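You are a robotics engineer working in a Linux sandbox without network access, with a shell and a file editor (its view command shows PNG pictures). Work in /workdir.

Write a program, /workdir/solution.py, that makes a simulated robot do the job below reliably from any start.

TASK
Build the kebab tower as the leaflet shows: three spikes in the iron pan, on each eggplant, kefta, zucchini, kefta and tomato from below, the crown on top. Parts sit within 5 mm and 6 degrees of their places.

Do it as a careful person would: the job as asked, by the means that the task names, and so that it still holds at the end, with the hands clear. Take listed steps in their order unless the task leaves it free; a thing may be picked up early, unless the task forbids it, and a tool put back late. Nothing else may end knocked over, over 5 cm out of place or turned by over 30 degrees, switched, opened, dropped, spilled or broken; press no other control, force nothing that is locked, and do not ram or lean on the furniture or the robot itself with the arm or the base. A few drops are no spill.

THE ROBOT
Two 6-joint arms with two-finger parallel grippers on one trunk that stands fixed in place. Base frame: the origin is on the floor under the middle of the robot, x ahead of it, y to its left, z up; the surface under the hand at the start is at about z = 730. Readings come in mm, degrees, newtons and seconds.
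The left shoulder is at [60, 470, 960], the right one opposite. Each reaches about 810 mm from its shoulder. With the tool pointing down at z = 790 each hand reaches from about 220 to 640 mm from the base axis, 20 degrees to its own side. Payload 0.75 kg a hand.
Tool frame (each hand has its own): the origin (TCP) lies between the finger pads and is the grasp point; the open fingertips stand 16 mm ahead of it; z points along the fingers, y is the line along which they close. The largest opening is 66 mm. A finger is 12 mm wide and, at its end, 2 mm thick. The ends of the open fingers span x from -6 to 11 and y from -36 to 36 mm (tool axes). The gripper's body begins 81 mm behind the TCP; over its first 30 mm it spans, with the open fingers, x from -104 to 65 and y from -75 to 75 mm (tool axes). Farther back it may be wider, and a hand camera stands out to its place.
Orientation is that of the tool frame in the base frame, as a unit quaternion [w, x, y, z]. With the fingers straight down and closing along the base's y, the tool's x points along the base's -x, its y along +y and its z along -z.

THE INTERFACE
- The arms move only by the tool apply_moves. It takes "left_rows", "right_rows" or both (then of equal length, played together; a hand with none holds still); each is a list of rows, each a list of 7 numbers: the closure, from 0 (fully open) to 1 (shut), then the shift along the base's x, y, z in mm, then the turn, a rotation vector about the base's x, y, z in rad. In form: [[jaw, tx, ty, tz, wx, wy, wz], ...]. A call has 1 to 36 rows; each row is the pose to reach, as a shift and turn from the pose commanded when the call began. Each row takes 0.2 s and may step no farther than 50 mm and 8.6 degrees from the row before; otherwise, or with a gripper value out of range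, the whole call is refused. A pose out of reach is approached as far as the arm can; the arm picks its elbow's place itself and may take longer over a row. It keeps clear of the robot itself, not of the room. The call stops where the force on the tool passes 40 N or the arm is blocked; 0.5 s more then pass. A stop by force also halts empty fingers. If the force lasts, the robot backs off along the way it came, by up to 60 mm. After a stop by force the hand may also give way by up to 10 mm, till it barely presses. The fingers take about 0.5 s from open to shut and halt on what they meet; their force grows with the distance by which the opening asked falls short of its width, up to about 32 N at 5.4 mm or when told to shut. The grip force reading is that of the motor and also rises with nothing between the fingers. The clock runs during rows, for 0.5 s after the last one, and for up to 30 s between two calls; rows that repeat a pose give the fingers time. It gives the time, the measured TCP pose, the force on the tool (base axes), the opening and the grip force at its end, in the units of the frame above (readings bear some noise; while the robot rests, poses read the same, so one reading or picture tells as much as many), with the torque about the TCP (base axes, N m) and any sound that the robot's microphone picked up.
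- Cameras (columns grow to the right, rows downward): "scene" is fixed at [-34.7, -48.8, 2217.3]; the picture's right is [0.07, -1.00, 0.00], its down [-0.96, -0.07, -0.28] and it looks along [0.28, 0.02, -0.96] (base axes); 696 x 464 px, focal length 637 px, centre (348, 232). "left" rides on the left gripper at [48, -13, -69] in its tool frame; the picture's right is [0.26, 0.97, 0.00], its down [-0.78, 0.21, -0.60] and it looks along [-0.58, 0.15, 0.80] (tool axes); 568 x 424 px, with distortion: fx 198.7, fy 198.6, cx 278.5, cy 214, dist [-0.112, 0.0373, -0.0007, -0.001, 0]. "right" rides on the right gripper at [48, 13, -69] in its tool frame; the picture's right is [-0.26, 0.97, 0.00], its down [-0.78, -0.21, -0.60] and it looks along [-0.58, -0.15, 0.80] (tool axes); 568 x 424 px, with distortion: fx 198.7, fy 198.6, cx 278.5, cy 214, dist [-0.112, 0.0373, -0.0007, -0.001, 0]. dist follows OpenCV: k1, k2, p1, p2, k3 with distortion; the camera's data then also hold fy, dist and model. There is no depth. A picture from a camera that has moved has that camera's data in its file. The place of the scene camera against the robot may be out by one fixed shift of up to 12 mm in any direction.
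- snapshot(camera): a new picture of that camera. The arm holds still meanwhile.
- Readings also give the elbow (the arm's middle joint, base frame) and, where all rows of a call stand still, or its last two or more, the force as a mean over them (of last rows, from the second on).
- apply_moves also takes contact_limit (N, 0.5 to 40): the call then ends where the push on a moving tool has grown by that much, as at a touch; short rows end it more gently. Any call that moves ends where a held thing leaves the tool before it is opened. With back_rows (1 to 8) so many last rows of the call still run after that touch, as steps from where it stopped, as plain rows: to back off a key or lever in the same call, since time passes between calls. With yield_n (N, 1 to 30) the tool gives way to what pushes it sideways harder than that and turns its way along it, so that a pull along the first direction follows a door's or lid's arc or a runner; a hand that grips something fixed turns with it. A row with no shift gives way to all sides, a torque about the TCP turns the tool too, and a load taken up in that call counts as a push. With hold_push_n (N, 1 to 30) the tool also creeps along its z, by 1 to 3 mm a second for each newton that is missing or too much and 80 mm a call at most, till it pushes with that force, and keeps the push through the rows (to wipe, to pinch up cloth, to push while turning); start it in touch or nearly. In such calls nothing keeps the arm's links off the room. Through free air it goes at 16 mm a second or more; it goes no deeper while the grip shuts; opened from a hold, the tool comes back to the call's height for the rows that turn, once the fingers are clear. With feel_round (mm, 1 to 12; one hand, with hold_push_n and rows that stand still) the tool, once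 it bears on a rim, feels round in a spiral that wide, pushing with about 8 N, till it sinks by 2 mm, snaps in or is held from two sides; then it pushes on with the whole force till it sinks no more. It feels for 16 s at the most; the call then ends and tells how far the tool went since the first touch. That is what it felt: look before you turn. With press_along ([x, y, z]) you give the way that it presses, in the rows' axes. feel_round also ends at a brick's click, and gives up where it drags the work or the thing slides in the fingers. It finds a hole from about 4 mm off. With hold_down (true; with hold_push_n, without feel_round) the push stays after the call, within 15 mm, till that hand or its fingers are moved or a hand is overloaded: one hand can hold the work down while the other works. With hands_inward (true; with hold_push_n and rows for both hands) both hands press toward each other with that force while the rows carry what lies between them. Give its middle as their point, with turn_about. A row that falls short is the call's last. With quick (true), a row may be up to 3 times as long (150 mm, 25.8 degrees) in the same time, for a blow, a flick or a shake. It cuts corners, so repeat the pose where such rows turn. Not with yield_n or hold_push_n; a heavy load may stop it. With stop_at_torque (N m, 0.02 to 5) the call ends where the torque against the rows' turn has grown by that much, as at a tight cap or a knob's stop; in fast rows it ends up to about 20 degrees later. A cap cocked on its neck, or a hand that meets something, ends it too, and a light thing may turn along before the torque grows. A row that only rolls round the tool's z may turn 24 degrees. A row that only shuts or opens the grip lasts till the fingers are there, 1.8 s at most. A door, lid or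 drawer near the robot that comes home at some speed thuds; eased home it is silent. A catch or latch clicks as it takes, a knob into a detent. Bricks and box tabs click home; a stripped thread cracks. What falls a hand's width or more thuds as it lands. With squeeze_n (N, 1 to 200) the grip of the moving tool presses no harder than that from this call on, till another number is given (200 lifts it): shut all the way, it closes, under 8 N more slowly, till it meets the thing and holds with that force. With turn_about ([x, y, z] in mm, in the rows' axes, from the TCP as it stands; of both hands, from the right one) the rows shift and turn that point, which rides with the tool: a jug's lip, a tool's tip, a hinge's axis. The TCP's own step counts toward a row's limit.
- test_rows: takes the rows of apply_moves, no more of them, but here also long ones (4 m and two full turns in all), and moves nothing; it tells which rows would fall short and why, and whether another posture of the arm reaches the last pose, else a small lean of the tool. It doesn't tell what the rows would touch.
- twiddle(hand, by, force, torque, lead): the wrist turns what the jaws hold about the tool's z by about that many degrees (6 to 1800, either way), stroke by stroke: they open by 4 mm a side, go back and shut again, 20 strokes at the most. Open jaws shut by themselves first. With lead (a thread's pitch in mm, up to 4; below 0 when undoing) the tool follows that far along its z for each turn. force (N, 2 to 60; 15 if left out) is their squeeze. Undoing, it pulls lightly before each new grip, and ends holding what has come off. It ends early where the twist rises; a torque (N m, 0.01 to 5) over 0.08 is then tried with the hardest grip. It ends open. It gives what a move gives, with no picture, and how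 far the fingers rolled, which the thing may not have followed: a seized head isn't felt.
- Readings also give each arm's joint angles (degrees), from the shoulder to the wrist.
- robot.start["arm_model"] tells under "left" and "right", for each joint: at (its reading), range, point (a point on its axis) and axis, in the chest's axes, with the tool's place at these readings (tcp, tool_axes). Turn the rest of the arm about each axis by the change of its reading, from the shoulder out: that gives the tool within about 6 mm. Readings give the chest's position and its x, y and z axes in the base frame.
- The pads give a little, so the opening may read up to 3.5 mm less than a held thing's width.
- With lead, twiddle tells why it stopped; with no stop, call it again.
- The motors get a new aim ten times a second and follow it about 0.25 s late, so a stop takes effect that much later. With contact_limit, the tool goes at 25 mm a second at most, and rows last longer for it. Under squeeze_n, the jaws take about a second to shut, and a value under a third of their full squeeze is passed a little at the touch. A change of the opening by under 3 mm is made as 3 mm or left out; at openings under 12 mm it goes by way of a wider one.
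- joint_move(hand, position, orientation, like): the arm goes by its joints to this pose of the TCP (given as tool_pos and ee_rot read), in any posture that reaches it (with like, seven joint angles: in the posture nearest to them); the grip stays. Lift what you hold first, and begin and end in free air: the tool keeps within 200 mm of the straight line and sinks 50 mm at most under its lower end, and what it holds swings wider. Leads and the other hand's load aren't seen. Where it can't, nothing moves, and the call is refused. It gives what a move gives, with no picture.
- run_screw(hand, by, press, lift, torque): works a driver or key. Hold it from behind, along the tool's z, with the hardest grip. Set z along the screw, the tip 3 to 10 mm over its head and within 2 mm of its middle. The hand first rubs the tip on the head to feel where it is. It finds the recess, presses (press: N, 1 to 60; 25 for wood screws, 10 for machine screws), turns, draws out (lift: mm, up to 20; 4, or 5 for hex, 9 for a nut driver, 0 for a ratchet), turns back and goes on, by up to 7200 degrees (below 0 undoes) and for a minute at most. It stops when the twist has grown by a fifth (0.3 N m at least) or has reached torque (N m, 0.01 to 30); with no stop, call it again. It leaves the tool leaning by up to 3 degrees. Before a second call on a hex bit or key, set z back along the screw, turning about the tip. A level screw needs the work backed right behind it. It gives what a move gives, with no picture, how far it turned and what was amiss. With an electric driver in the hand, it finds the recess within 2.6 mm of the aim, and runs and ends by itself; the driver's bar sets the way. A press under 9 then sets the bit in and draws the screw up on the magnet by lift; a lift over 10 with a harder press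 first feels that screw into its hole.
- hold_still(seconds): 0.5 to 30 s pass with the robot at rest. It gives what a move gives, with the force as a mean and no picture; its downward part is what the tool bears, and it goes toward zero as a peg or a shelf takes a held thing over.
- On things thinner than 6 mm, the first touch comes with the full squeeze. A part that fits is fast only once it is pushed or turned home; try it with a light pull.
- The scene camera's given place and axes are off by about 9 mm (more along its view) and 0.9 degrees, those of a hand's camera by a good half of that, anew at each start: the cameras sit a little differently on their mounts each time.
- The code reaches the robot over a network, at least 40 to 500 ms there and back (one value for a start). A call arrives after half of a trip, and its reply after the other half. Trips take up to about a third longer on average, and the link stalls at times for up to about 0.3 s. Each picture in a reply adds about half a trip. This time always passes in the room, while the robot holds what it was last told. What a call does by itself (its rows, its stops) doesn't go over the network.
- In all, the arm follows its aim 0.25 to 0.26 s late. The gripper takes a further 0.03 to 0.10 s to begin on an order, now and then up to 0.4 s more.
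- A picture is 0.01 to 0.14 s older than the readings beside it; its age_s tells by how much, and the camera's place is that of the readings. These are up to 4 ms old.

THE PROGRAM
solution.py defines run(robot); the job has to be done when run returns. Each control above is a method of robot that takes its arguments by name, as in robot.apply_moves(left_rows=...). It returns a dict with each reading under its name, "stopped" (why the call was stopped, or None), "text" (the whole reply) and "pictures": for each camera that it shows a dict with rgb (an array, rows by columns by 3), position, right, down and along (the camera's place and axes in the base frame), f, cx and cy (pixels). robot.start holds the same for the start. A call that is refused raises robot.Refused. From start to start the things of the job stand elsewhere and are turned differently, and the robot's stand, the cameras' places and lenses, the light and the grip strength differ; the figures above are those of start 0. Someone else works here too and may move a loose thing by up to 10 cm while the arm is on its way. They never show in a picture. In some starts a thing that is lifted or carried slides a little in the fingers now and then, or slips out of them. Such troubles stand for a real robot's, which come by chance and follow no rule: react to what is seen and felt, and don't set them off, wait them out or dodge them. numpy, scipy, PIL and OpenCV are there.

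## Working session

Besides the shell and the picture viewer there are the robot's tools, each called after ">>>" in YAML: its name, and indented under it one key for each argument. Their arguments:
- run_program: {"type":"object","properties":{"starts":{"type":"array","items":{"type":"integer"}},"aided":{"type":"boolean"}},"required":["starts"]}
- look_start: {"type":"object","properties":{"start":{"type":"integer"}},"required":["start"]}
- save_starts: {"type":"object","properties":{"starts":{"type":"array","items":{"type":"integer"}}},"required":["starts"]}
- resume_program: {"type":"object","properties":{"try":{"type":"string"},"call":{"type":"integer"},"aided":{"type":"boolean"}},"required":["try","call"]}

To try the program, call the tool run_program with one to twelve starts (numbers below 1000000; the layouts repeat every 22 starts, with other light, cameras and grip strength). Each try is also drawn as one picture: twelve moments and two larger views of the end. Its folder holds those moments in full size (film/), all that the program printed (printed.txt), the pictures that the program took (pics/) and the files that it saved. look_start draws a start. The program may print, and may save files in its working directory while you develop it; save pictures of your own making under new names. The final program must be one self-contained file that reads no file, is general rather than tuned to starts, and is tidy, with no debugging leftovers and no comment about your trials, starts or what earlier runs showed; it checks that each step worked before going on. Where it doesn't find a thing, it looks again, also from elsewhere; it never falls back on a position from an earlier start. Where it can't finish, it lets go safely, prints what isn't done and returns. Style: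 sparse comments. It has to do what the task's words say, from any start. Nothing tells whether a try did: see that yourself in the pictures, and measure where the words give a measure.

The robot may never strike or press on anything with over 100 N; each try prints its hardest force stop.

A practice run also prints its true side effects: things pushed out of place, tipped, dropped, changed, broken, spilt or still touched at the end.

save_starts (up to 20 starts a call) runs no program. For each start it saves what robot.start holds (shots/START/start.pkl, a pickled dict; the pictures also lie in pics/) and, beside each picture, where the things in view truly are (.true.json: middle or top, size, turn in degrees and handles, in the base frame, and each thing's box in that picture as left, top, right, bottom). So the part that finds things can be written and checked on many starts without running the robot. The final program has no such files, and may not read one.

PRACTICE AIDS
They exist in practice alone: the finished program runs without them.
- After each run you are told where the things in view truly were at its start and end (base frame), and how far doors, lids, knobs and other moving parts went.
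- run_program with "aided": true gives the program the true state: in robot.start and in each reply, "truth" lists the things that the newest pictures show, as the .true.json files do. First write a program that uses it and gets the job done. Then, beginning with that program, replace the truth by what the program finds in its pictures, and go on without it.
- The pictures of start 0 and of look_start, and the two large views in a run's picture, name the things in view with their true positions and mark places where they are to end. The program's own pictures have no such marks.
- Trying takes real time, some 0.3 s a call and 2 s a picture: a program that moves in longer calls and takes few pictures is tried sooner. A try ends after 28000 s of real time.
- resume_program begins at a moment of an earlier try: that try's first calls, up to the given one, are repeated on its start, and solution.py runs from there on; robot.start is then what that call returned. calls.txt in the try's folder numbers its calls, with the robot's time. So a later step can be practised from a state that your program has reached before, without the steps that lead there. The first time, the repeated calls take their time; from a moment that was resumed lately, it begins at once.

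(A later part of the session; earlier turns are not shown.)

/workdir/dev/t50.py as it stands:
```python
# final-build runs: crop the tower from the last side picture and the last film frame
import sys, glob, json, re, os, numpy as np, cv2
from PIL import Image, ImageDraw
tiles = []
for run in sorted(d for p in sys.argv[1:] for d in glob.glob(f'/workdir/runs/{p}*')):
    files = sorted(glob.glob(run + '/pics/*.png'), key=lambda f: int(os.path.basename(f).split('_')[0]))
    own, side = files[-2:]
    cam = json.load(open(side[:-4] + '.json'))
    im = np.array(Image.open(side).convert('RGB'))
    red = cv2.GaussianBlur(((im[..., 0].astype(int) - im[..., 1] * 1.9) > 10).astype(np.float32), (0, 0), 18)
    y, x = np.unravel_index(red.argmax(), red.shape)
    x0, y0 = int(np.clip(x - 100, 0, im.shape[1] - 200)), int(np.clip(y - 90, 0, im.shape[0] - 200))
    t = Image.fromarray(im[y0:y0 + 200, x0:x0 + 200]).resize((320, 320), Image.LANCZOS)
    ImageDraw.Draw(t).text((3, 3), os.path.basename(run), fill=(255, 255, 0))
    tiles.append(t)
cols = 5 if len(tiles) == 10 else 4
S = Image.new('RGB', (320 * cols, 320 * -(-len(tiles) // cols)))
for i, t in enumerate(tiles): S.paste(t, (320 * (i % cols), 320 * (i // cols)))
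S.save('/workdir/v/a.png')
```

View /workdir/v/a.png

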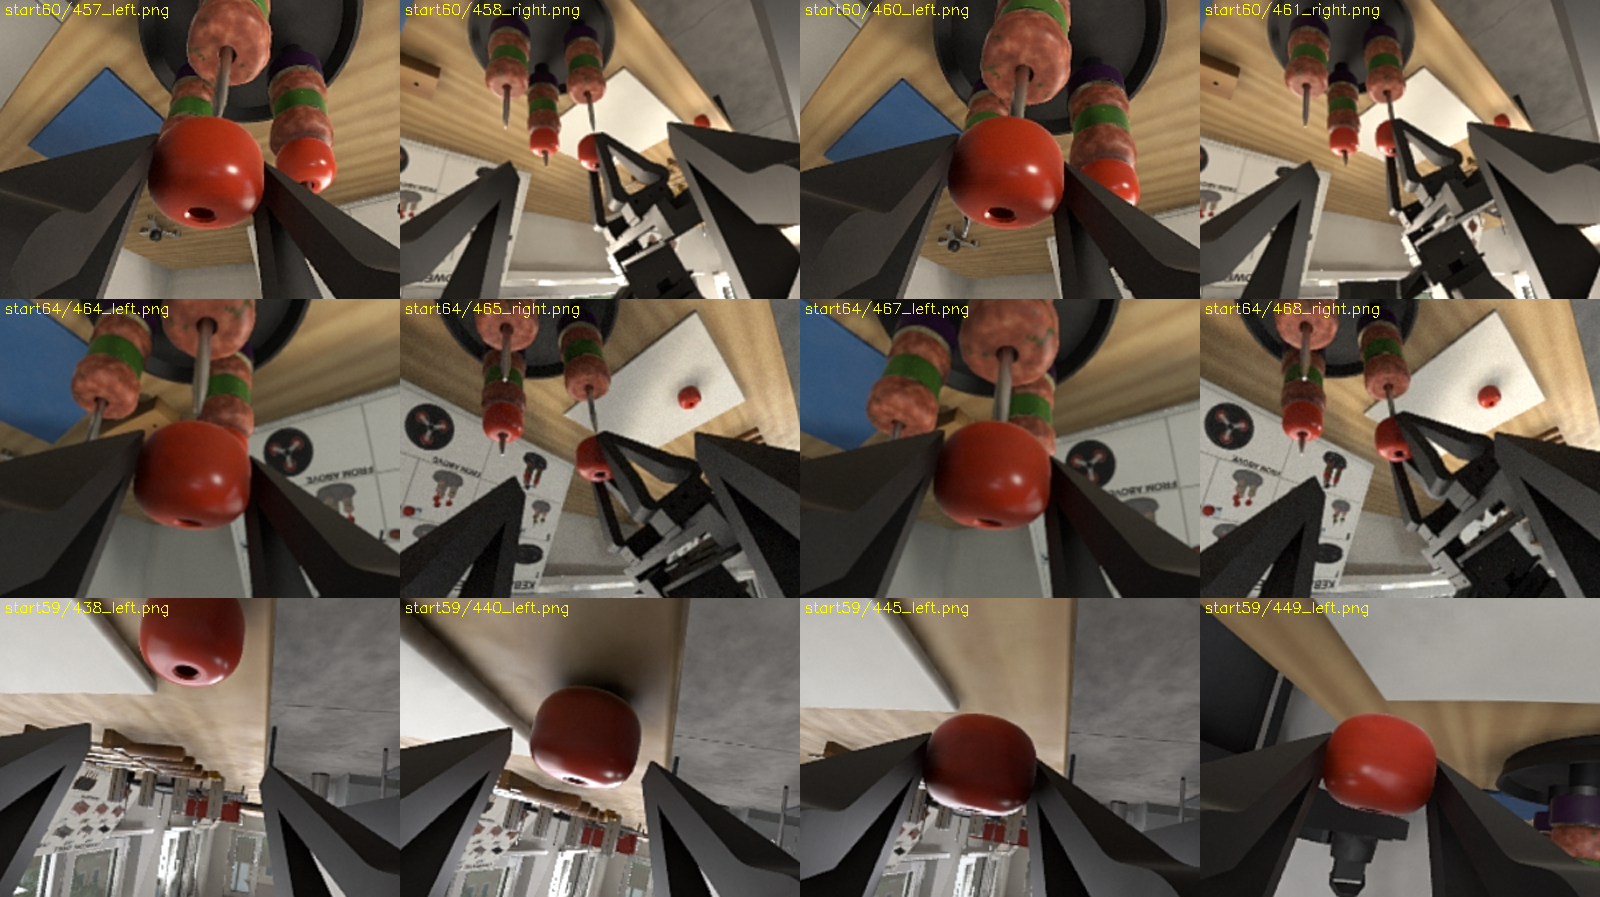

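>>> run_program:
  starts: [70,71,72,73,74,75,76,77,78,79,80]

```text
start 70: the program ran to its end; ended at 1142 s after 492 calls; force stops 0; side effects: none; picture: runs/036_start70/film.png
truly, at the start (base frame, mm): iron drip pan middle [505.0, 15.0, 745.0], turned -98.0 degrees; steel spike middle [548.0, -148.0, 820.0], turned -90.0 degrees; steel spike middle [548.0, -203.0, 820.0], turned -90.0 degrees; steel spike middle [549.0, -258.0, 820.0], turned -90.0 degrees; eggplant round middle [397.0, 289.0, 749.0], turned 2.0 degrees; eggplant round middle [438.0, 190.0, 749.0], turned 33.0 degrees; eggplant round middle [292.0, 129.0, 744.0], turned 121.0 degrees; kefta patty middle [276.0, -300.0, 742.0], turned 61.0 degrees; kefta patty middle [664.0, -298.0, 742.0], turned 104.0 degrees; kefta patty middle [531.0, -358.0, 742.0], turned 84.0 degrees; zucchini round middle [443.0, 397.0, 745.0], turned 173.0 degrees; zucchini round middle [337.0, 431.0, 740.0], turned -56.0 degrees; zucchini round middle [276.0, 250.0, 740.0], turned 84.0 degrees; kefta patty middle [342.0, 44.0, 742.0], turned 130.0 degrees; kefta patty middle [326.0, -50.0, 742.0], turned -94.0 degrees; kefta patty middle [637.0, -186.0, 742.0], turned -11.0 degrees
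truly, at the end (base frame, mm): iron drip pan middle [505.0, 15.0, 745.0], turned -98.0 degrees; steel spike middle [486.0, 61.0, 826.0], turned -47.0 degrees; eggplant round middle [486.0, 61.0, 781.0], turned -127.0 degrees; eggplant round middle [555.0, 7.0, 781.0], turned 80.0 degrees; eggplant round middle [474.0, -24.0, 781.0], turned 77.0 degrees; kefta patty middle [554.0, 9.0, 848.0], turned -38.0 degrees; kefta patty middle [554.0, 9.0, 804.0], turned 121.0 degrees; kefta patty middle [487.0, 62.0, 848.0], turned 44.0 degrees; zucchini round middle [486.0, 60.0, 826.0], turned 40.0 degrees; zucchini round middle [554.0, 9.0, 826.0], turned 172.0 degrees; zucchini round middle [475.0, -24.0, 826.0], turned -138.0 degrees; kefta patty middle [474.0, -24.0, 804.0], turned 107.0 degrees; kefta patty middle [485.0, 61.0, 804.0], turned -77.0 degrees; kefta patty middle [474.0, -25.0, 848.0], turned 26.0 degrees; small tomato middle [474.0, -25.0, 875.0], turned -99.0 degrees; small tomato middle [485.0, 61.0, 875.0], turned 3.0 degrees
The tower is built.

start 71: the program ran to its end; ended at 1035 s after 488 calls; force stops 0; side effects: none; picture: runs/036_start71/film.png
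truly, at the start (base frame, mm): iron drip pan middle [539.0, -3.0, 745.0], turned -86.0 degrees; steel spike middle [486.0, -172.0, 820.0], turned -88.0 degrees; steel spike middle [488.0, -227.0, 820.0], turned -88.0 degrees; steel spike middle [491.0, -282.0, 820.0], turned -88.0 degrees; eggplant round middle [301.0, 282.0, 741.0], turned -29.0 degrees; eggplant round middle [313.0, 74.0, 741.0], turned 109.0 degrees; eggplant round middle [603.0, 438.0, 741.0], turned -39.0 degrees; kefta patty middle [283.0, -138.0, 747.0], turned -37.0 degrees; kefta patty middle [282.0, -262.0, 750.0], turned -141.0 degrees; kefta patty middle [279.0, -335.0, 750.0], turned -152.0 degrees; zucchini round middle [389.0, 354.0, 748.0], turned 72.0 degrees; zucchini round middle [508.0, 333.0, 748.0], turned -41.0 degrees; zucchini round middle [269.0, -13.0, 740.0], turned 83.0 degrees; kefta patty middle [337.0, -30.0, 742.0], turned 171.0 degrees; kefta patty middle [384.0, -319.0, 750.0], turned -74.0 degrees; kefta patty middle [646.0, -316.0, 742.0], turned 159.0 degrees
truly, at the end (base frame, mm): iron drip pan middle [539.0, -3.0, 745.0], turned -86.0 degrees; steel spike middle [511.0, 39.0, 826.0], turned -4.0 degrees; eggplant round middle [590.0, 1.0, 781.0], turned -151.0 degrees; eggplant round middle [518.0, -47.0, 781.0], turned 90.0 degrees; eggplant round middle [511.0, 38.0, 781.0], turned -122.0 degrees; kefta patty middle [517.0, -48.0, 804.0], turned -86.0 degrees; kefta patty middle [517.0, -48.0, 848.0], turned 94.0 degrees; kefta patty middle [589.0, 0.0, 848.0], turned 118.0 degrees; zucchini round middle [588.0, 0.0, 826.0], turned -71.0 degrees; zucchini round middle [512.0, 38.0, 826.0], turned -124.0 degrees; zucchini round middle [517.0, -48.0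, 826.0], turned 5.0 degrees; kefta patty middle [512.0, 38.0, 804.0], turned 172.0 degrees; kefta patty middle [511.0, 38.0, 848.0], turned -176.0 degrees; kefta patty middle [589.0, 0.0, 804.0], turned -117.0 degrees; small tomato middle [588.0, 1.0, 875.0], turned 49.0 degrees; small tomato middle [517.0, -48.0, 875.0], turned 67.0 degrees
The tower is built.

start 72: the program ran to its end; ended at 988 s after 501 calls; force stops 0; side effects: none; picture: runs/036_start72/film.png
truly, at the start (base frame, mm): iron drip pan middle [480.0, -90.0, 745.0], turned -90.0 degrees; steel spike middle [538.0, -266.0, 820.0], turned -89.0 degrees; steel spike middle [539.0, -321.0, 820.0], turned -89.0 degrees; steel spike middle [540.0, -376.0, 820.0], turned -89.0 degrees; eggplant round middle [308.0, 292.0, 746.0], turned 147.0 degrees; eggplant round middle [484.0, 81.0, 749.0], turned -72.0 degrees; eggplant round middle [304.0, 56.0, 749.0], turned -1.0 degrees; kefta patty middle [369.0, -419.0, 750.0], turned 71.0 degrees; kefta patty middle [542.0, -560.0, 742.0], turned -70.0 degrees; kefta patty middle [287.0, -465.0, 745.0], turned -169.0 degrees; zucchini round middle [416.0, 226.0, 748.0], turned -178.0 degrees; zucchini round middle [643.0, 328.0, 740.0], turned -38.0 degrees; zucchini round middle [628.0, -84.0, 740.0], turned 23.0 degrees; kefta patty middle [612.0, -267.0, 742.0], turned 0.0 degrees; kefta patty middle [305.0, -183.0, 742.0], turned -40.0 degrees; kefta patty middle [530.0, -469.0, 742.0], turned 156.0 degrees
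truly, at the end (base frame, mm): iron drip pan middle [480.0, -90.0, 745.0], turned -90.0 degrees; steel spike middle [455.0, -47.0, 826.0], turned -23.0 degrees; eggplant round middle [455.0, -46.0, 781.0], turned 2.0 degrees; eggplant round middle [530.0, -90.0, 781.0], turned -17.0 degrees; eggplant round middle [455.0, -133.0, 781.0], turned -7.0 degrees; kefta patty middle [531.0, -90.0, 848.0], turned 11.0 degrees; kefta patty middle [530.0, -91.0, 804.0], turned 32.0 degrees; kefta patty middle [456.0, -133.0, 848.0], turned -54.0 degrees; zucchini round middle [529.0, -90.0, 826.0], turned -106.0 degrees; zucchini round middle [455.0, -46.0, 826.0], turned -101.0 degrees; zucchini round middle [456.0, -133.0, 826.0], turned 33.0 degrees; kefta patty middle [455.0, -46.0, 804.0], turned -1.0 degrees; kefta patty middle [454.0, -47.0, 848.0], turned 75.0 degrees; kefta patty middle [455.0, -133.0, 804.0], turned 139.0 degrees; small tomato middle [529.0, -90.0, 875.0], turned -104.0 degrees; small tomato middle [454.0, -47.0, 875.0], turned -105.0 degrees
The tower is built.

start 73: the program ran to its end; ended at 1005 s after 519 calls; force stops 0; side effects: none; picture: runs/036_start73/film.png
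truly, at the start (base frame, mm): iron drip pan middle [521.0, -23.0, 745.0], turned -89.0 degrees; steel spike middle [569.0, -201.0, 820.0], turned -76.0 degrees; steel spike middle [582.0, -255.0, 820.0], turned -76.0 degrees; steel spike middle [595.0, -308.0, 820.0], turned -76.0 degrees; eggplant round middle [619.0, 255.0, 747.0], turned -122.0 degrees; eggplant round middle [395.0, 251.0, 749.0], turned 105.0 degrees; eggplant round middle [347.0, -92.0, 741.0], turned 38.0 degrees; kefta patty middle [350.0, -188.0, 750.0], turned 53.0 degrees; kefta patty middle [483.0, -197.0, 750.0], turned 114.0 degrees; kefta patty middle [520.0, -494.0, 742.0], turned 110.0 degrees; zucchini round middle [371.0, 40.0, 740.0], turned 129.0 degrees; zucchini round middle [365.0, 351.0, 744.0], turned -126.0 degrees; zucchini round middle [458.0, 115.0, 748.0], turned 93.0 degrees; kefta patty middle [501.0, -397.0, 750.0], turned 133.0 degrees; kefta patty middle [352.0, -367.0, 750.0], turned 18.0 degrees; kefta patty middle [679.0, -179.0, 742.0], turned -22.0 degrees
truly, at the end (base frame, mm): iron drip pan middle [521.0, -23.0, 745.0], turned -89.0 degrees; eggplant round middle [495.0, 20.0, 781.0], turned -159.0 degrees; eggplant round middle [495.0, -67.0, 781.0], turned -147.0 degrees; eggplant round middle [570.0, -23.0, 781.0], turned 122.0 degrees; kefta patty middle [570.0, -23.0, 804.0], turned 167.0 degrees; kefta patty middle [497.0, -66.0, 848.0], turned 98.0 degrees; zucchini round middle [571.0, -22.0, 826.0], turned 81.0 degrees; zucchini round middle [496.0, 20.0, 826.0], turned 117.0 degrees; kefta patty middle [496.0, 19.0, 804.0], turned 56.0 degrees; kefta patty middle [572.0, -23.0, 848.0], turned -47.0 degrees; kefta patty middle [496.0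, 20.0, 848.0], turned -16.0 degrees; small tomato middle [497.0, -68.0, 875.0], turned -83.0 degrees; small tomato middle [495.0, 20.0, 875.0], turned 118.0 degrees; small tomato middle [571.0, -22.0, 875.0], turned 152.0 degrees; spike crown middle [515.0, -12.0, 918.0], turned 30.0 degrees; meat board middle [413.0, -299.0, 734.0], turned -84.0 degrees
Trying again, since the right arm fell short (stopped in row 8 (right hand): the held thing left the tool; the commanded pose is now the measured one).
The tower is built.

start 74: the program ran to its end; ended at 978 s after 473 calls; force stops 0; side effects: none; picture: runs/036_start74/film.png
truly, at the start (base frame, mm): iron drip pan middle [471.0, -37.0, 745.0], turned -84.0 degrees; steel spike middle [518.0, -188.0, 820.0], turned -96.0 degrees; steel spike middle [512.0, -243.0, 820.0], turned -96.0 degrees; steel spike middle [506.0, -297.0, 820.0], turned -96.0 degrees; eggplant round middle [321.0, 265.0, 749.0], turned -62.0 degrees; eggplant round middle [655.0, 297.0, 741.0], turned 120.0 degrees; eggplant round middle [313.0, 7.0, 741.0], turned 43.0 degrees; kefta patty middle [275.0, -378.0, 747.0], turned 135.0 degrees; kefta patty middle [292.0, -166.0, 747.0], turned -106.0 degrees; kefta patty middle [437.0, -394.0, 750.0], turned -12.0 degrees; zucchini round middle [517.0, 393.0, 740.0], turned -130.0 degrees; zucchini round middle [445.0, 311.0, 748.0], turned -1.0 degrees; zucchini round middle [275.0, -72.0, 740.0], turned -142.0 degrees; kefta patty middle [587.0, -363.0, 742.0], turned -176.0 degrees; kefta patty middle [390.0, -196.0, 750.0], turned -79.0 degrees; kefta patty middle [721.0, -442.0, 742.0], turned 136.0 degrees
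truly, at the end (base frame, mm): iron drip pan middle [471.0, -37.0, 745.0], turned -84.0 degrees; steel spike middle [441.0, 4.0, 826.0], turned -30.0 degrees; eggplant round middle [521.0, -31.0, 781.0], turned -19.0 degrees; eggplant round middle [442.0, 4.0, 781.0], turned 83.0 degrees; eggplant round middle [452.0, -82.0, 781.0], turned 56.0 degrees; kefta patty middle [521.0, -32.0, 848.0], turned -2.0 degrees; kefta patty middle [452.0, -82.0, 804.0], turned -165.0 degrees; kefta patty middle [442.0, 4.0, 848.0], turned -48.0 degrees; zucchini round middle [441.0, 4.0, 826.0], turned 146.0 degrees; zucchini round middle [521.0, -32.0, 826.0], turned 59.0 degrees; zucchini round middle [451.0, -83.0, 826.0], turned 147.0 degrees; kefta patty middle [520.0, -32.0, 804.0], turned -85.0 degrees; kefta patty middle [451.0, -83.0, 848.0], turned -140.0 degrees; kefta patty middle [442.0, 2.0, 804.0], turned 142.0 degrees; small tomato middle [451.0, -83.0, 875.0], turned -139.0 degrees; small tomato middle [442.0, 4.0, 875.0], turned 48.0 degrees
Trying again, since this grip does not suit the kefta as it lies.
The tower is built.

start 75: the program ran to its end; ended at 1118 s after 478 calls; force stops 0; side effects: none; picture: runs/036_start75/film.png
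truly, at the start (base frame, mm): iron drip pan middle [492.0, -95.0, 745.0], turned -95.0 degrees; steel spike middle [568.0, -272.0, 820.0], turned -85.0 degrees; steel spike middle [573.0, -327.0, 820.0], turned -85.0 degrees; steel spike middle [578.0, -381.0, 820.0], turned -85.0 degrees; eggplant round middle [432.0, 61.0, 749.0], turned 177.0 degrees; eggplant round middle [510.0, 221.0, 749.0], turned 81.0 degrees; eggplant round middle [272.0, 37.0, 741.0], turned 56.0 degrees; kefta patty middle [383.0, -294.0, 750.0], turned 145.0 degrees; kefta patty middle [667.0, -262.0, 742.0], turned -166.0 degrees; kefta patty middle [291.0, -389.0, 746.0], turned -53.0 degrees; zucchini round middle [265.0, 154.0, 740.0], turned 80.0 degrees; zucchini round middle [270.0, 230.0, 740.0], turned 88.0 degrees; zucchini round middle [305.0, -49.0, 740.0], turned 23.0 degrees; kefta patty middle [421.0, -438.0, 750.0], turned -126.0 degrees; kefta patty middle [308.0, -160.0, 742.0], turned -104.0 degrees; kefta patty middle [449.0, -566.0, 742.0], turned 50.0 degrees
truly, at the end (base frame, mm): iron drip pan middle [492.0, -95.0, 745.0], turned -95.0 degrees; eggplant round middle [463.0, -135.0, 781.0], turned 130.0 degrees; eggplant round middle [471.0, -49.0, 781.0], turned 2.0 degrees; eggplant round middle [543.0, -99.0, 781.0], turned 10.0 degrees; kefta patty middle [469.0, -50.0, 848.0], turned -89.0 degrees; kefta patty middle [462.0, -136.0, 804.0], turned -151.0 degrees; kefta patty middle [464.0, -135.0, 848.0], turned 170.0 degrees; zucchini round middle [464.0, -136.0, 826.0], turned 2.0 degrees; zucchini round middle [470.0, -50.0, 826.0], turned -158.0 degrees; zucchini round middle [541.0, -99.0, 826.0], turned 51.0 degrees; kefta patty middle [541.0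, -99.0, 848.0], turned 21.0 degrees; kefta patty middle [472.0, -50.0, 804.0], turned -93.0 degrees; kefta patty middle [543.0, -98.0, 804.0], turned -161.0 degrees; small tomato middle [462.0, -136.0, 875.0], turned -155.0 degrees; small tomato middle [470.0, -48.0, 875.0], turned 38.0 degrees; small tomato middle [542.0, -100.0, 875.0], turned -45.0 degrees
The tower is built.

start 76: the program ran to its end; ended at 986 s after 479 calls; force stops 0; side effects: none; picture: runs/036_start76/film.png
truly, at the start (base frame, mm): iron drip pan middle [464.0, -1.0, 745.0], turned -96.0 degrees; steel spike middle [536.0, -190.0, 820.0], turned -94.0 degrees; steel spike middle [532.0, -245.0, 820.0], turned -94.0 degrees; steel spike middle [528.0, -300.0, 820.0], turned -94.0 degrees; eggplant round middle [583.0, 244.0, 741.0], turned -33.0 degrees; eggplant round middle [297.0, 407.0, 741.0], turned -36.0 degrees; eggplant round middle [294.0, 136.0, 748.0], turned -49.0 degrees; kefta patty middle [302.0, -447.0, 742.0], turned -115.0 degrees; kefta patty middle [360.0, -348.0, 750.0], turned 84.0 degrees; kefta patty middle [497.0, -419.0, 742.0], turned -77.0 degrees; zucchini round middle [488.0, 251.0, 748.0], turned 95.0 degrees; zucchini round middle [450.0, 323.0, 748.0], turned -171.0 degrees; zucchini round middle [376.0, 324.0, 748.0], turned 12.0 degrees; kefta patty middle [307.0, -15.0, 742.0], turned -146.0 degrees; kefta patty middle [736.0, -228.0, 742.0], turned -165.0 degrees; kefta patty middle [270.0, -202.0, 742.0], turned 172.0 degrees
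truly, at the end (base frame, mm): iron drip pan middle [464.0, -1.0, 745.0], turned -96.0 degrees; steel spike middle [444.0, 45.0, 826.0], turned -29.0 degrees; eggplant round middle [444.0, 45.0, 781.0], turned -33.0 degrees; eggplant round middle [434.0, -42.0, 781.0], turned -157.0 degrees; eggplant round middle [514.0, -7.0, 781.0], turned 10.0 degrees; kefta patty middle [435.0, -42.0, 848.0], turned 47.0 degrees; kefta patty middle [514.0, -7.0, 848.0], turned -139.0 degrees; kefta patty middle [435.0, -41.0, 804.0], turned 37.0 degrees; zucchini round middle [445.0, 45.0, 826.0], turned 28.0 degrees; zucchini round middle [513.0, -6.0, 826.0], turned 38.0 degrees; zucchini round middle [436.0, -41.0, 826.0], turned -91.0 degrees; kefta patty middle [444.0, 46.0, 804.0], turned -158.0 degrees; kefta patty middle [443.0, 44.0, 848.0], turned -165.0 degrees; kefta patty middle [515.0, -6.0, 804.0], turned 69.0 degrees; small tomato middle [514.0, -6.0, 875.0], turned -172.0 degrees; small tomato middle [435.0, -41.0, 875.0], turned -153.0 degrees
The tower is built.

start 77: the program ran to its end; ended at 1190 s after 532 calls; force stops 0; side effects: none; picture: runs/036_start77/film.png
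truly, at the start (base frame, mm): iron drip pan middle [432.0, -33.0, 745.0], turned 177.0 degrees; steel spike middle [595.0, -200.0, 820.0], turned -90.0 degrees; steel spike middle [595.0, -255.0, 820.0], turned -90.0 degrees; steel spike middle [595.0, -310.0, 820.0], turned -90.0 degrees; eggplant round middle [507.0, 290.0, 749.0], turned 58.0 degrees; eggplant round middle [624.0, 378.0, 741.0], turned 57.0 degrees; eggplant round middle [388.0, 139.0, 749.0], turned 72.0 degrees; kefta patty middle [595.0, 4.0, 742.0], turned 46.0 degrees; kefta patty middle [670.0, -305.0, 742.0], turned 158.0 degrees; kefta patty middle [327.0, -417.0, 742.0], turned -173.0 degrees; zucchini round middle [390.0, 222.0, 748.0], turned -150.0 degrees; zucchini round middle [621.0, 78.0, 740.0], turned 151.0 degrees; zucchini round middle [583.0, 205.0, 748.0], turned 0.0 degrees; kefta patty middle [522.0, -181.0, 750.0], turned 111.0 degrees; kefta patty middle [630.0, -130.0, 742.0], turned -18.0 degrees; kefta patty middle [414.0, -430.0, 746.0], turned -83.0 degrees
truly, at the end (base frame, mm): iron drip pan middle [432.0, -33.0, 745.0], turned 177.0 degrees; steel spike middle [391.0, -5.0, 826.0], turned -53.0 degrees; eggplant round middle [478.0, -10.0, 781.0], turned -77.0 degrees; eggplant round middle [392.0, -5.0, 781.0], turned -21.0 degrees; eggplant round middle [431.0, -83.0, 781.0], turned 109.0 degrees; kefta patty middle [477.0, -10.0, 848.0], turned 39.0 degrees; kefta patty middle [391.0, -5.0, 804.0], turned -168.0 degrees; kefta patty middle [429.0, -83.0, 848.0], turned -17.0 degrees; zucchini round middle [477.0, -11.0, 826.0], turned 87.0 degrees; zucchini round middle [430.0, -83.0, 826.0], turned 152.0 degrees; zucchini round middle [391.0,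 -6.0, 826.0], turned -35.0 degrees; kefta patty middle [478.0, -9.0, 804.0], turned 116.0 degrees; kefta patty middle [391.0, -6.0, 848.0], turned -12.0 degrees; kefta patty middle [429.0, -84.0, 804.0], turned 49.0 degrees; small tomato middle [390.0, -5.0, 875.0], turned 136.0 degrees; small tomato middle [476.0, -10.0, 875.0], turned 69.0 degrees
Trying again, since the place for the tomato is not to be made out.
The tower is built.

start 78: the program ran to its end; ended at 960 s after 456 calls; force stops 0; side effects: none; picture: runs/036_start78/film.png
truly, at the start (base frame, mm): iron drip pan middle [499.0, 19.0, 745.0], turned -91.0 degrees; steel spike middle [543.0, -137.0, 820.0], turned -82.0 degrees; steel spike middle [551.0, -192.0, 820.0], turned -82.0 degrees; steel spike middle [558.0, -246.0, 820.0], turned -82.0 degrees; eggplant round middle [510.0, 219.0, 749.0], turned 111.0 degrees; eggplant round middle [353.0, 217.0, 749.0], turned -112.0 degrees; eggplant round middle [365.0, 439.0, 741.0], turned -162.0 degrees; kefta patty middle [290.0, -409.0, 742.0], turned -77.0 degrees; kefta patty middle [405.0, -401.0, 742.0], turned -50.0 degrees; kefta patty middle [649.0, -219.0, 742.0], turned 148.0 degrees; zucchini round middle [358.0, 308.0, 748.0], turned -85.0 degrees; zucchini round middle [485.0, 399.0, 745.0], turned -156.0 degrees; zucchini round middle [318.0, 65.0, 740.0], turned -64.0 degrees; kefta patty middle [506.0, -430.0, 742.0], turned 173.0 degrees; kefta patty middle [354.0, -274.0, 750.0], turned 134.0 degrees; kefta patty middle [281.0, -145.0, 747.0], turned -161.0 degrees
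truly, at the end (base frame, mm): iron drip pan middle [499.0, 19.0, 745.0], turned -91.0 degrees; eggplant round middle [550.0, 18.0, 781.0], turned 46.0 degrees; eggplant round middle [475.0, 63.0, 781.0], turned 158.0 degrees; eggplant round middle [473.0, -24.0, 781.0], turned 72.0 degrees; kefta patty middle [475.0, 63.0, 848.0], turned -155.0 degrees; kefta patty middle [473.0, -23.0, 848.0], turned -120.0 degrees; kefta patty middle [472.0, -24.0, 804.0], turned -176.0 degrees; zucchini round middle [548.0, 18.0, 826.0], turned 138.0 degrees; zucchini round middle [475.0, 62.0, 826.0], turned 77.0 degrees; zucchini round middle [473.0, -23.0, 826.0], turned -75.0 degrees; kefta patty middle [548.0, 18.0, 804.0], turned 137.0 degrees; kefta patty middle [548.0, 18.0, 848.0], turned 50.0 degrees; kefta patty middle [475.0, 62.0, 804.0], turned -111.0 degrees; small tomato middle [550.0, 18.0, 875.0], turned 103.0 degrees; small tomato middle [473.0, -23.0, 875.0], turned 66.0 degrees; small tomato middle [475.0, 62.0, 875.0], turned -105.0 degrees
The tower is built.

start 79: the program ran to its end; ended at 914 s after 488 calls; force stops 0; side effects: none; picture: runs/036_start79/film.png
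truly, at the start (base frame, mm): iron drip pan middle [522.0, 6.0, 745.0], turned -90.0 degrees; steel spike middle [545.0, -150.0, 820.0], turned -90.0 degrees; steel spike middle [545.0, -205.0, 820.0], turned -90.0 degrees; steel spike middle [545.0, -260.0, 820.0], turned -90.0 degrees; eggplant round middle [481.0, 428.0, 741.0], turned -100.0 degrees; eggplant round middle [384.0, 203.0, 749.0], turned -141.0 degrees; eggplant round middle [277.0, 109.0, 741.0], turned -162.0 degrees; kefta patty middle [450.0, -427.0, 742.0], turned 153.0 degrees; kefta patty middle [684.0, -279.0, 742.0], turned -3.0 degrees; kefta patty middle [419.0, -273.0, 750.0], turned 114.0 degrees; zucchini round middle [461.0, 242.0, 748.0], turned -150.0 degrees; zucchini round middle [551.0, 261.0, 748.0], turned 58.0 degrees; zucchini round middle [565.0, 348.0, 747.0], turned -48.0 degrees; kefta patty middle [317.0, -208.0, 746.0], turned -77.0 degrees; kefta patty middle [354.0, -406.0, 742.0], turned 96.0 degrees; kefta patty middle [275.0, -94.0, 742.0], turned 46.0 degrees
truly, at the end (base frame, mm): iron drip pan middle [522.0, 6.0, 745.0], turned -90.0 degrees; steel spike middle [497.0, 49.0, 826.0], turned -29.0 degrees; steel spike middle [497.0, -37.0, 826.0], turned -66.0 degrees; eggplant round middle [495.0, 49.0, 781.0], turned 141.0 degrees; eggplant round middle [571.0, 7.0, 781.0], turned 108.0 degrees; eggplant round middle [496.0, -37.0, 781.0], turned 145.0 degrees; kefta patty middle [497.0, -38.0, 848.0], turned 98.0 degrees; kefta patty middle [497.0, -38.0, 804.0], turned 22.0 degrees; kefta patty middle [571.0, 6.0, 804.0], turned 42.0 degrees; zucchini round middle [572.0, 6.0, 826.0], turned 98.0 degrees; zucchini round middle [496.0, 50.0, 826.0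], turned 64.0 degrees; zucchini round middle [496.0, -36.0, 826.0], turned -51.0 degrees; kefta patty middle [497.0, 49.0, 848.0], turned 135.0 degrees; kefta patty middle [571.0, 5.0, 848.0], turned 26.0 degrees; kefta patty middle [496.0, 49.0, 804.0], turned 105.0 degrees; small tomato middle [496.0, 49.0, 875.0], turned -87.0 degrees
The tower is built.

start 80: the program ran to its end; ended at 902 s after 463 calls; force stops 0; side effects: none; picture: runs/036_start80/film.png
truly, at the start (base frame, mm): iron drip pan middle [515.0, -36.0, 745.0], turned -89.0 degrees; steel spike middle [575.0, -232.0, 820.0], turned -93.0 degrees; steel spike middle [572.0, -287.0, 820.0], turned -93.0 degrees; steel spike middle [569.0, -342.0, 820.0], turned -93.0 degrees; eggplant round middle [487.0, 123.0, 749.0], turned -111.0 degrees; eggplant round middle [404.0, 270.0, 749.0], turned 176.0 degrees; eggplant round middle [307.0, 170.0, 741.0], turned -134.0 degrees; kefta patty middle [361.0, -87.0, 742.0], turned -176.0 degrees; kefta patty middle [688.0, -258.0, 742.0], turned 154.0 degrees; kefta patty middle [392.0, -445.0, 742.0], turned 176.0 degrees; zucchini round middle [524.0, 383.0, 740.0], turned -22.0 degrees; zucchini round middle [383.0, 384.0, 740.0], turned 93.0 degrees; zucchini round middle [649.0, 165.0, 740.0], turned 64.0 degrees; kefta patty middle [671.0, -351.0, 742.0], turned 32.0 degrees; kefta patty middle [398.0, -177.0, 750.0], turned 1.0 degrees; kefta patty middle [365.0, -257.0, 750.0], turned -120.0 degrees
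truly, at the end (base frame, mm): iron drip pan middle [515.0, -36.0, 745.0], turned -89.0 degrees; steel spike middle [489.0, 7.0, 826.0], turned -33.0 degrees; eggplant round middle [488.0, 7.0, 781.0], turned -165.0 degrees; eggplant round middle [565.0, -36.0, 781.0], turned -129.0 degrees; eggplant round middle [491.0, -80.0, 781.0], turned 179.0 degrees; kefta patty middle [488.0, 7.0, 804.0], turned -158.0 degrees; kefta patty middle [564.0, -35.0, 804.0], turned -158.0 degrees; kefta patty middle [564.0, -36.0, 848.0], turned 128.0 degrees; zucchini round middle [491.0, -79.0, 826.0], turned -142.0 degrees; zucchini round middle [565.0, -34.0, 826.0], turned -27.0 degrees; zucchini round middle [489.0, 7.0, 826.0], turned 52.0 degrees; kefta patty middle [490.0, -80.0, 804.0], turned 60.0 degrees; kefta patty middle [491.0, -80.0, 848.0], turned 49.0 degrees; kefta patty middle [489.0, 7.0, 848.0], turned 170.0 degrees; small tomato middle [488.0, 7.0, 875.0], turned -118.0 degrees; small tomato middle [490.0, -79.0, 875.0], turned 73.0 degrees
The tower is built.
```

```bash
cd /workdir; python3 dev/t50.py 036; cp v/a.png v/b.png; grep -c "Trying again" runs/03[56]_*/printed.txt | grep -vc ":0"; cat runs/03[56]_*/printed.txt | sort | uniq -c; md5sum solution.py runs/036_start80/solution.py runs/035_start49/solution.py; grep -nE "open\(|\.pkl|dev\.|note\(|show\(|trace\(|truth" solution.py; grep -n joint_move runs/036_start73/calls.txt
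python3 - <<'E'
import glob,cv2,numpy as np,os
F=sorted(glob.glob('runs/036_start73/pics/*_right.png'))
def tile(f):
    im=cv2.resize(cv2.imread(f),(320,239),interpolation=cv2.INTER_AREA); cv2.putText(im,os.path.basename(f),(4,14),0,0.5,(0,255,255),1); return im
T=[tile(f) for f in F[-16:-4]]
cv2.imwrite('v/a.png',np.vstack([np.hstack(T[i:i+4]) for i in (0,4,8)]))
E
```

```text
10
     23 The tower is built.
      2 Trying again, since the crown is not where it was.
      3 Trying again, since the place for the tomato is not to be made out.
      1 Trying again, since the right arm fell short (stopped in row 8 (right hand): the held thing left the tool; the commanded pose is now the measured one).
      1 Trying again, since the tomato can't reach its place as it is held.
      3 Trying again, since this grip does not suit the eggplant as it lies.
      1 Trying again, since this grip does not suit the kefta as it lies.
547eab841488e45d7dff960c07132c9c  solution.py
547eab841488e45d7dff960c07132c9c  runs/036_start80/solution.py
547eab841488e45d7dff960c07132c9c  runs/035_start49/solution.py
1:1 1.0 s joint_move
3:3 4.3 s joint_move
461:461 875.4 s joint_move
```

View /workdir/v/b.png

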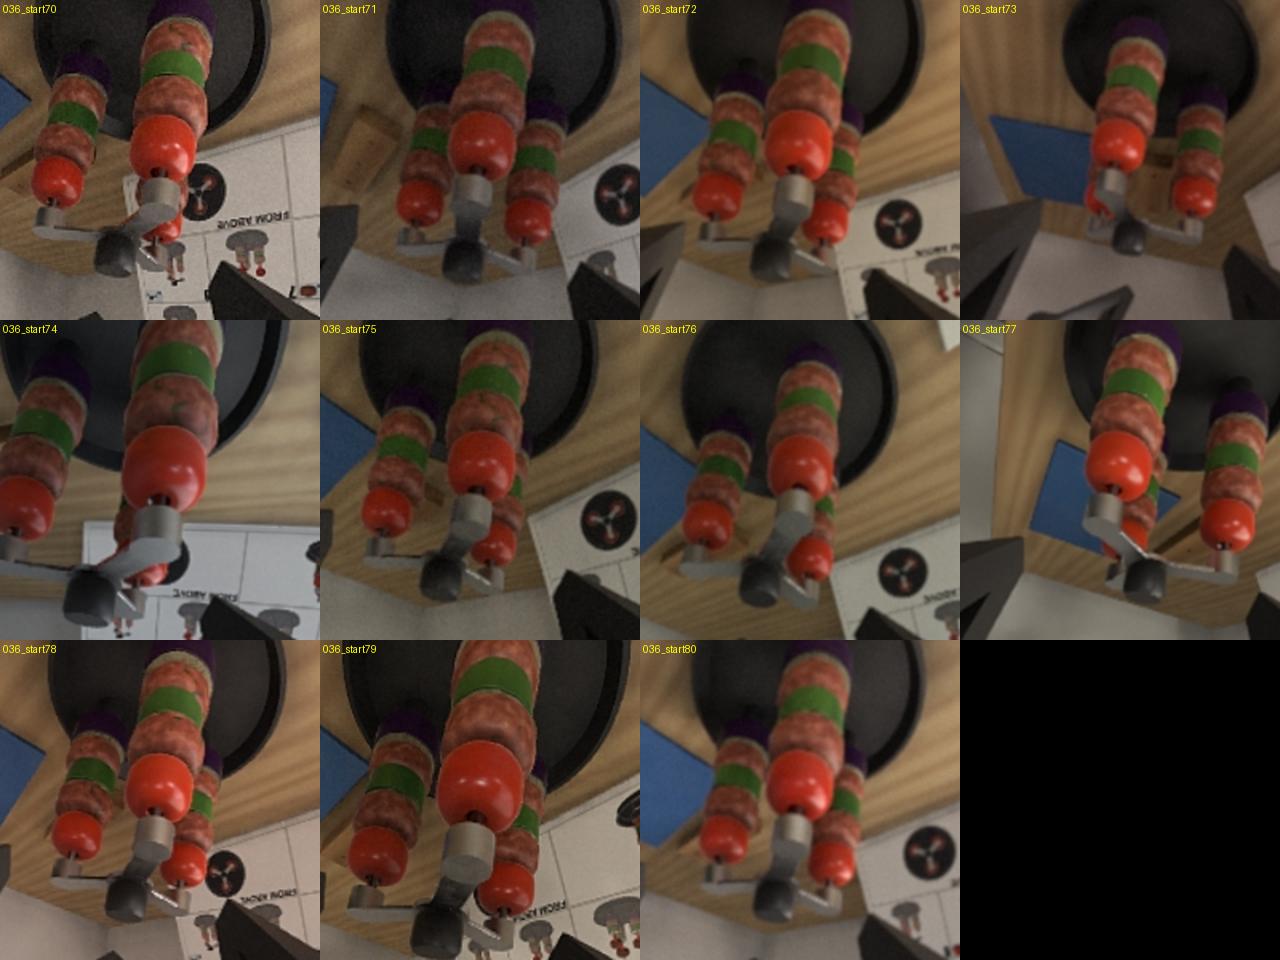

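View /workdir/v/a.png

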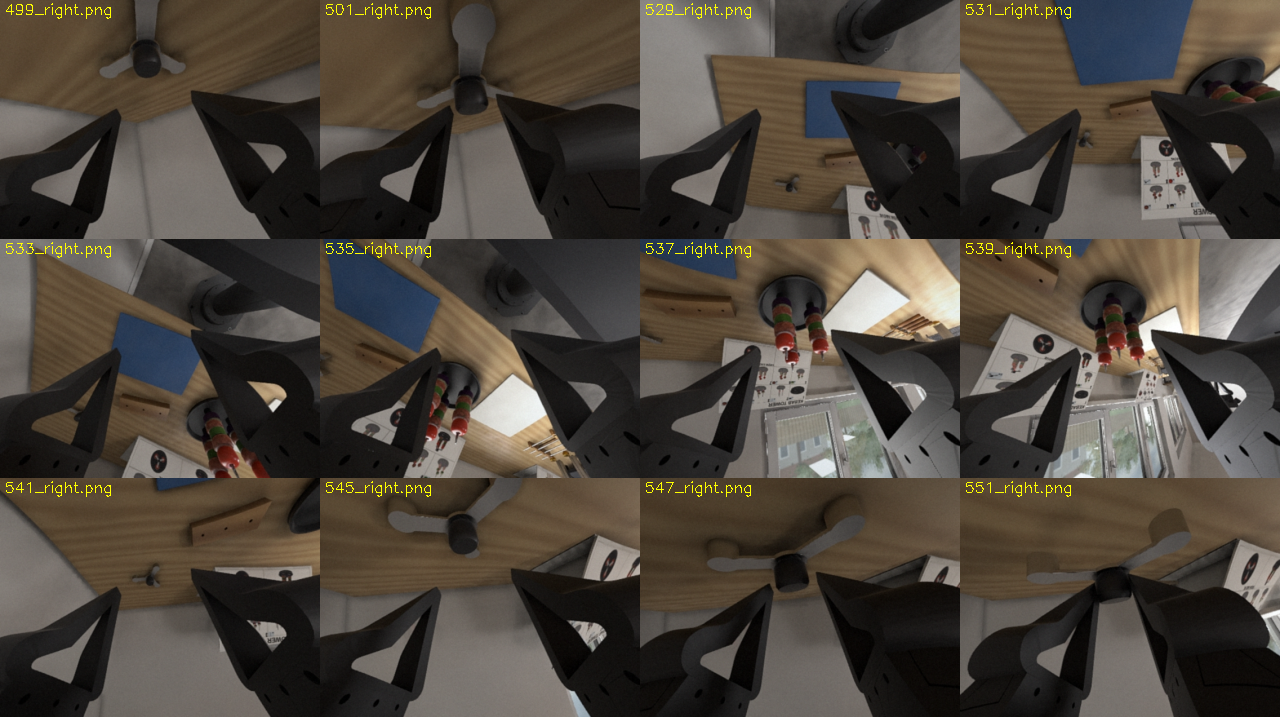

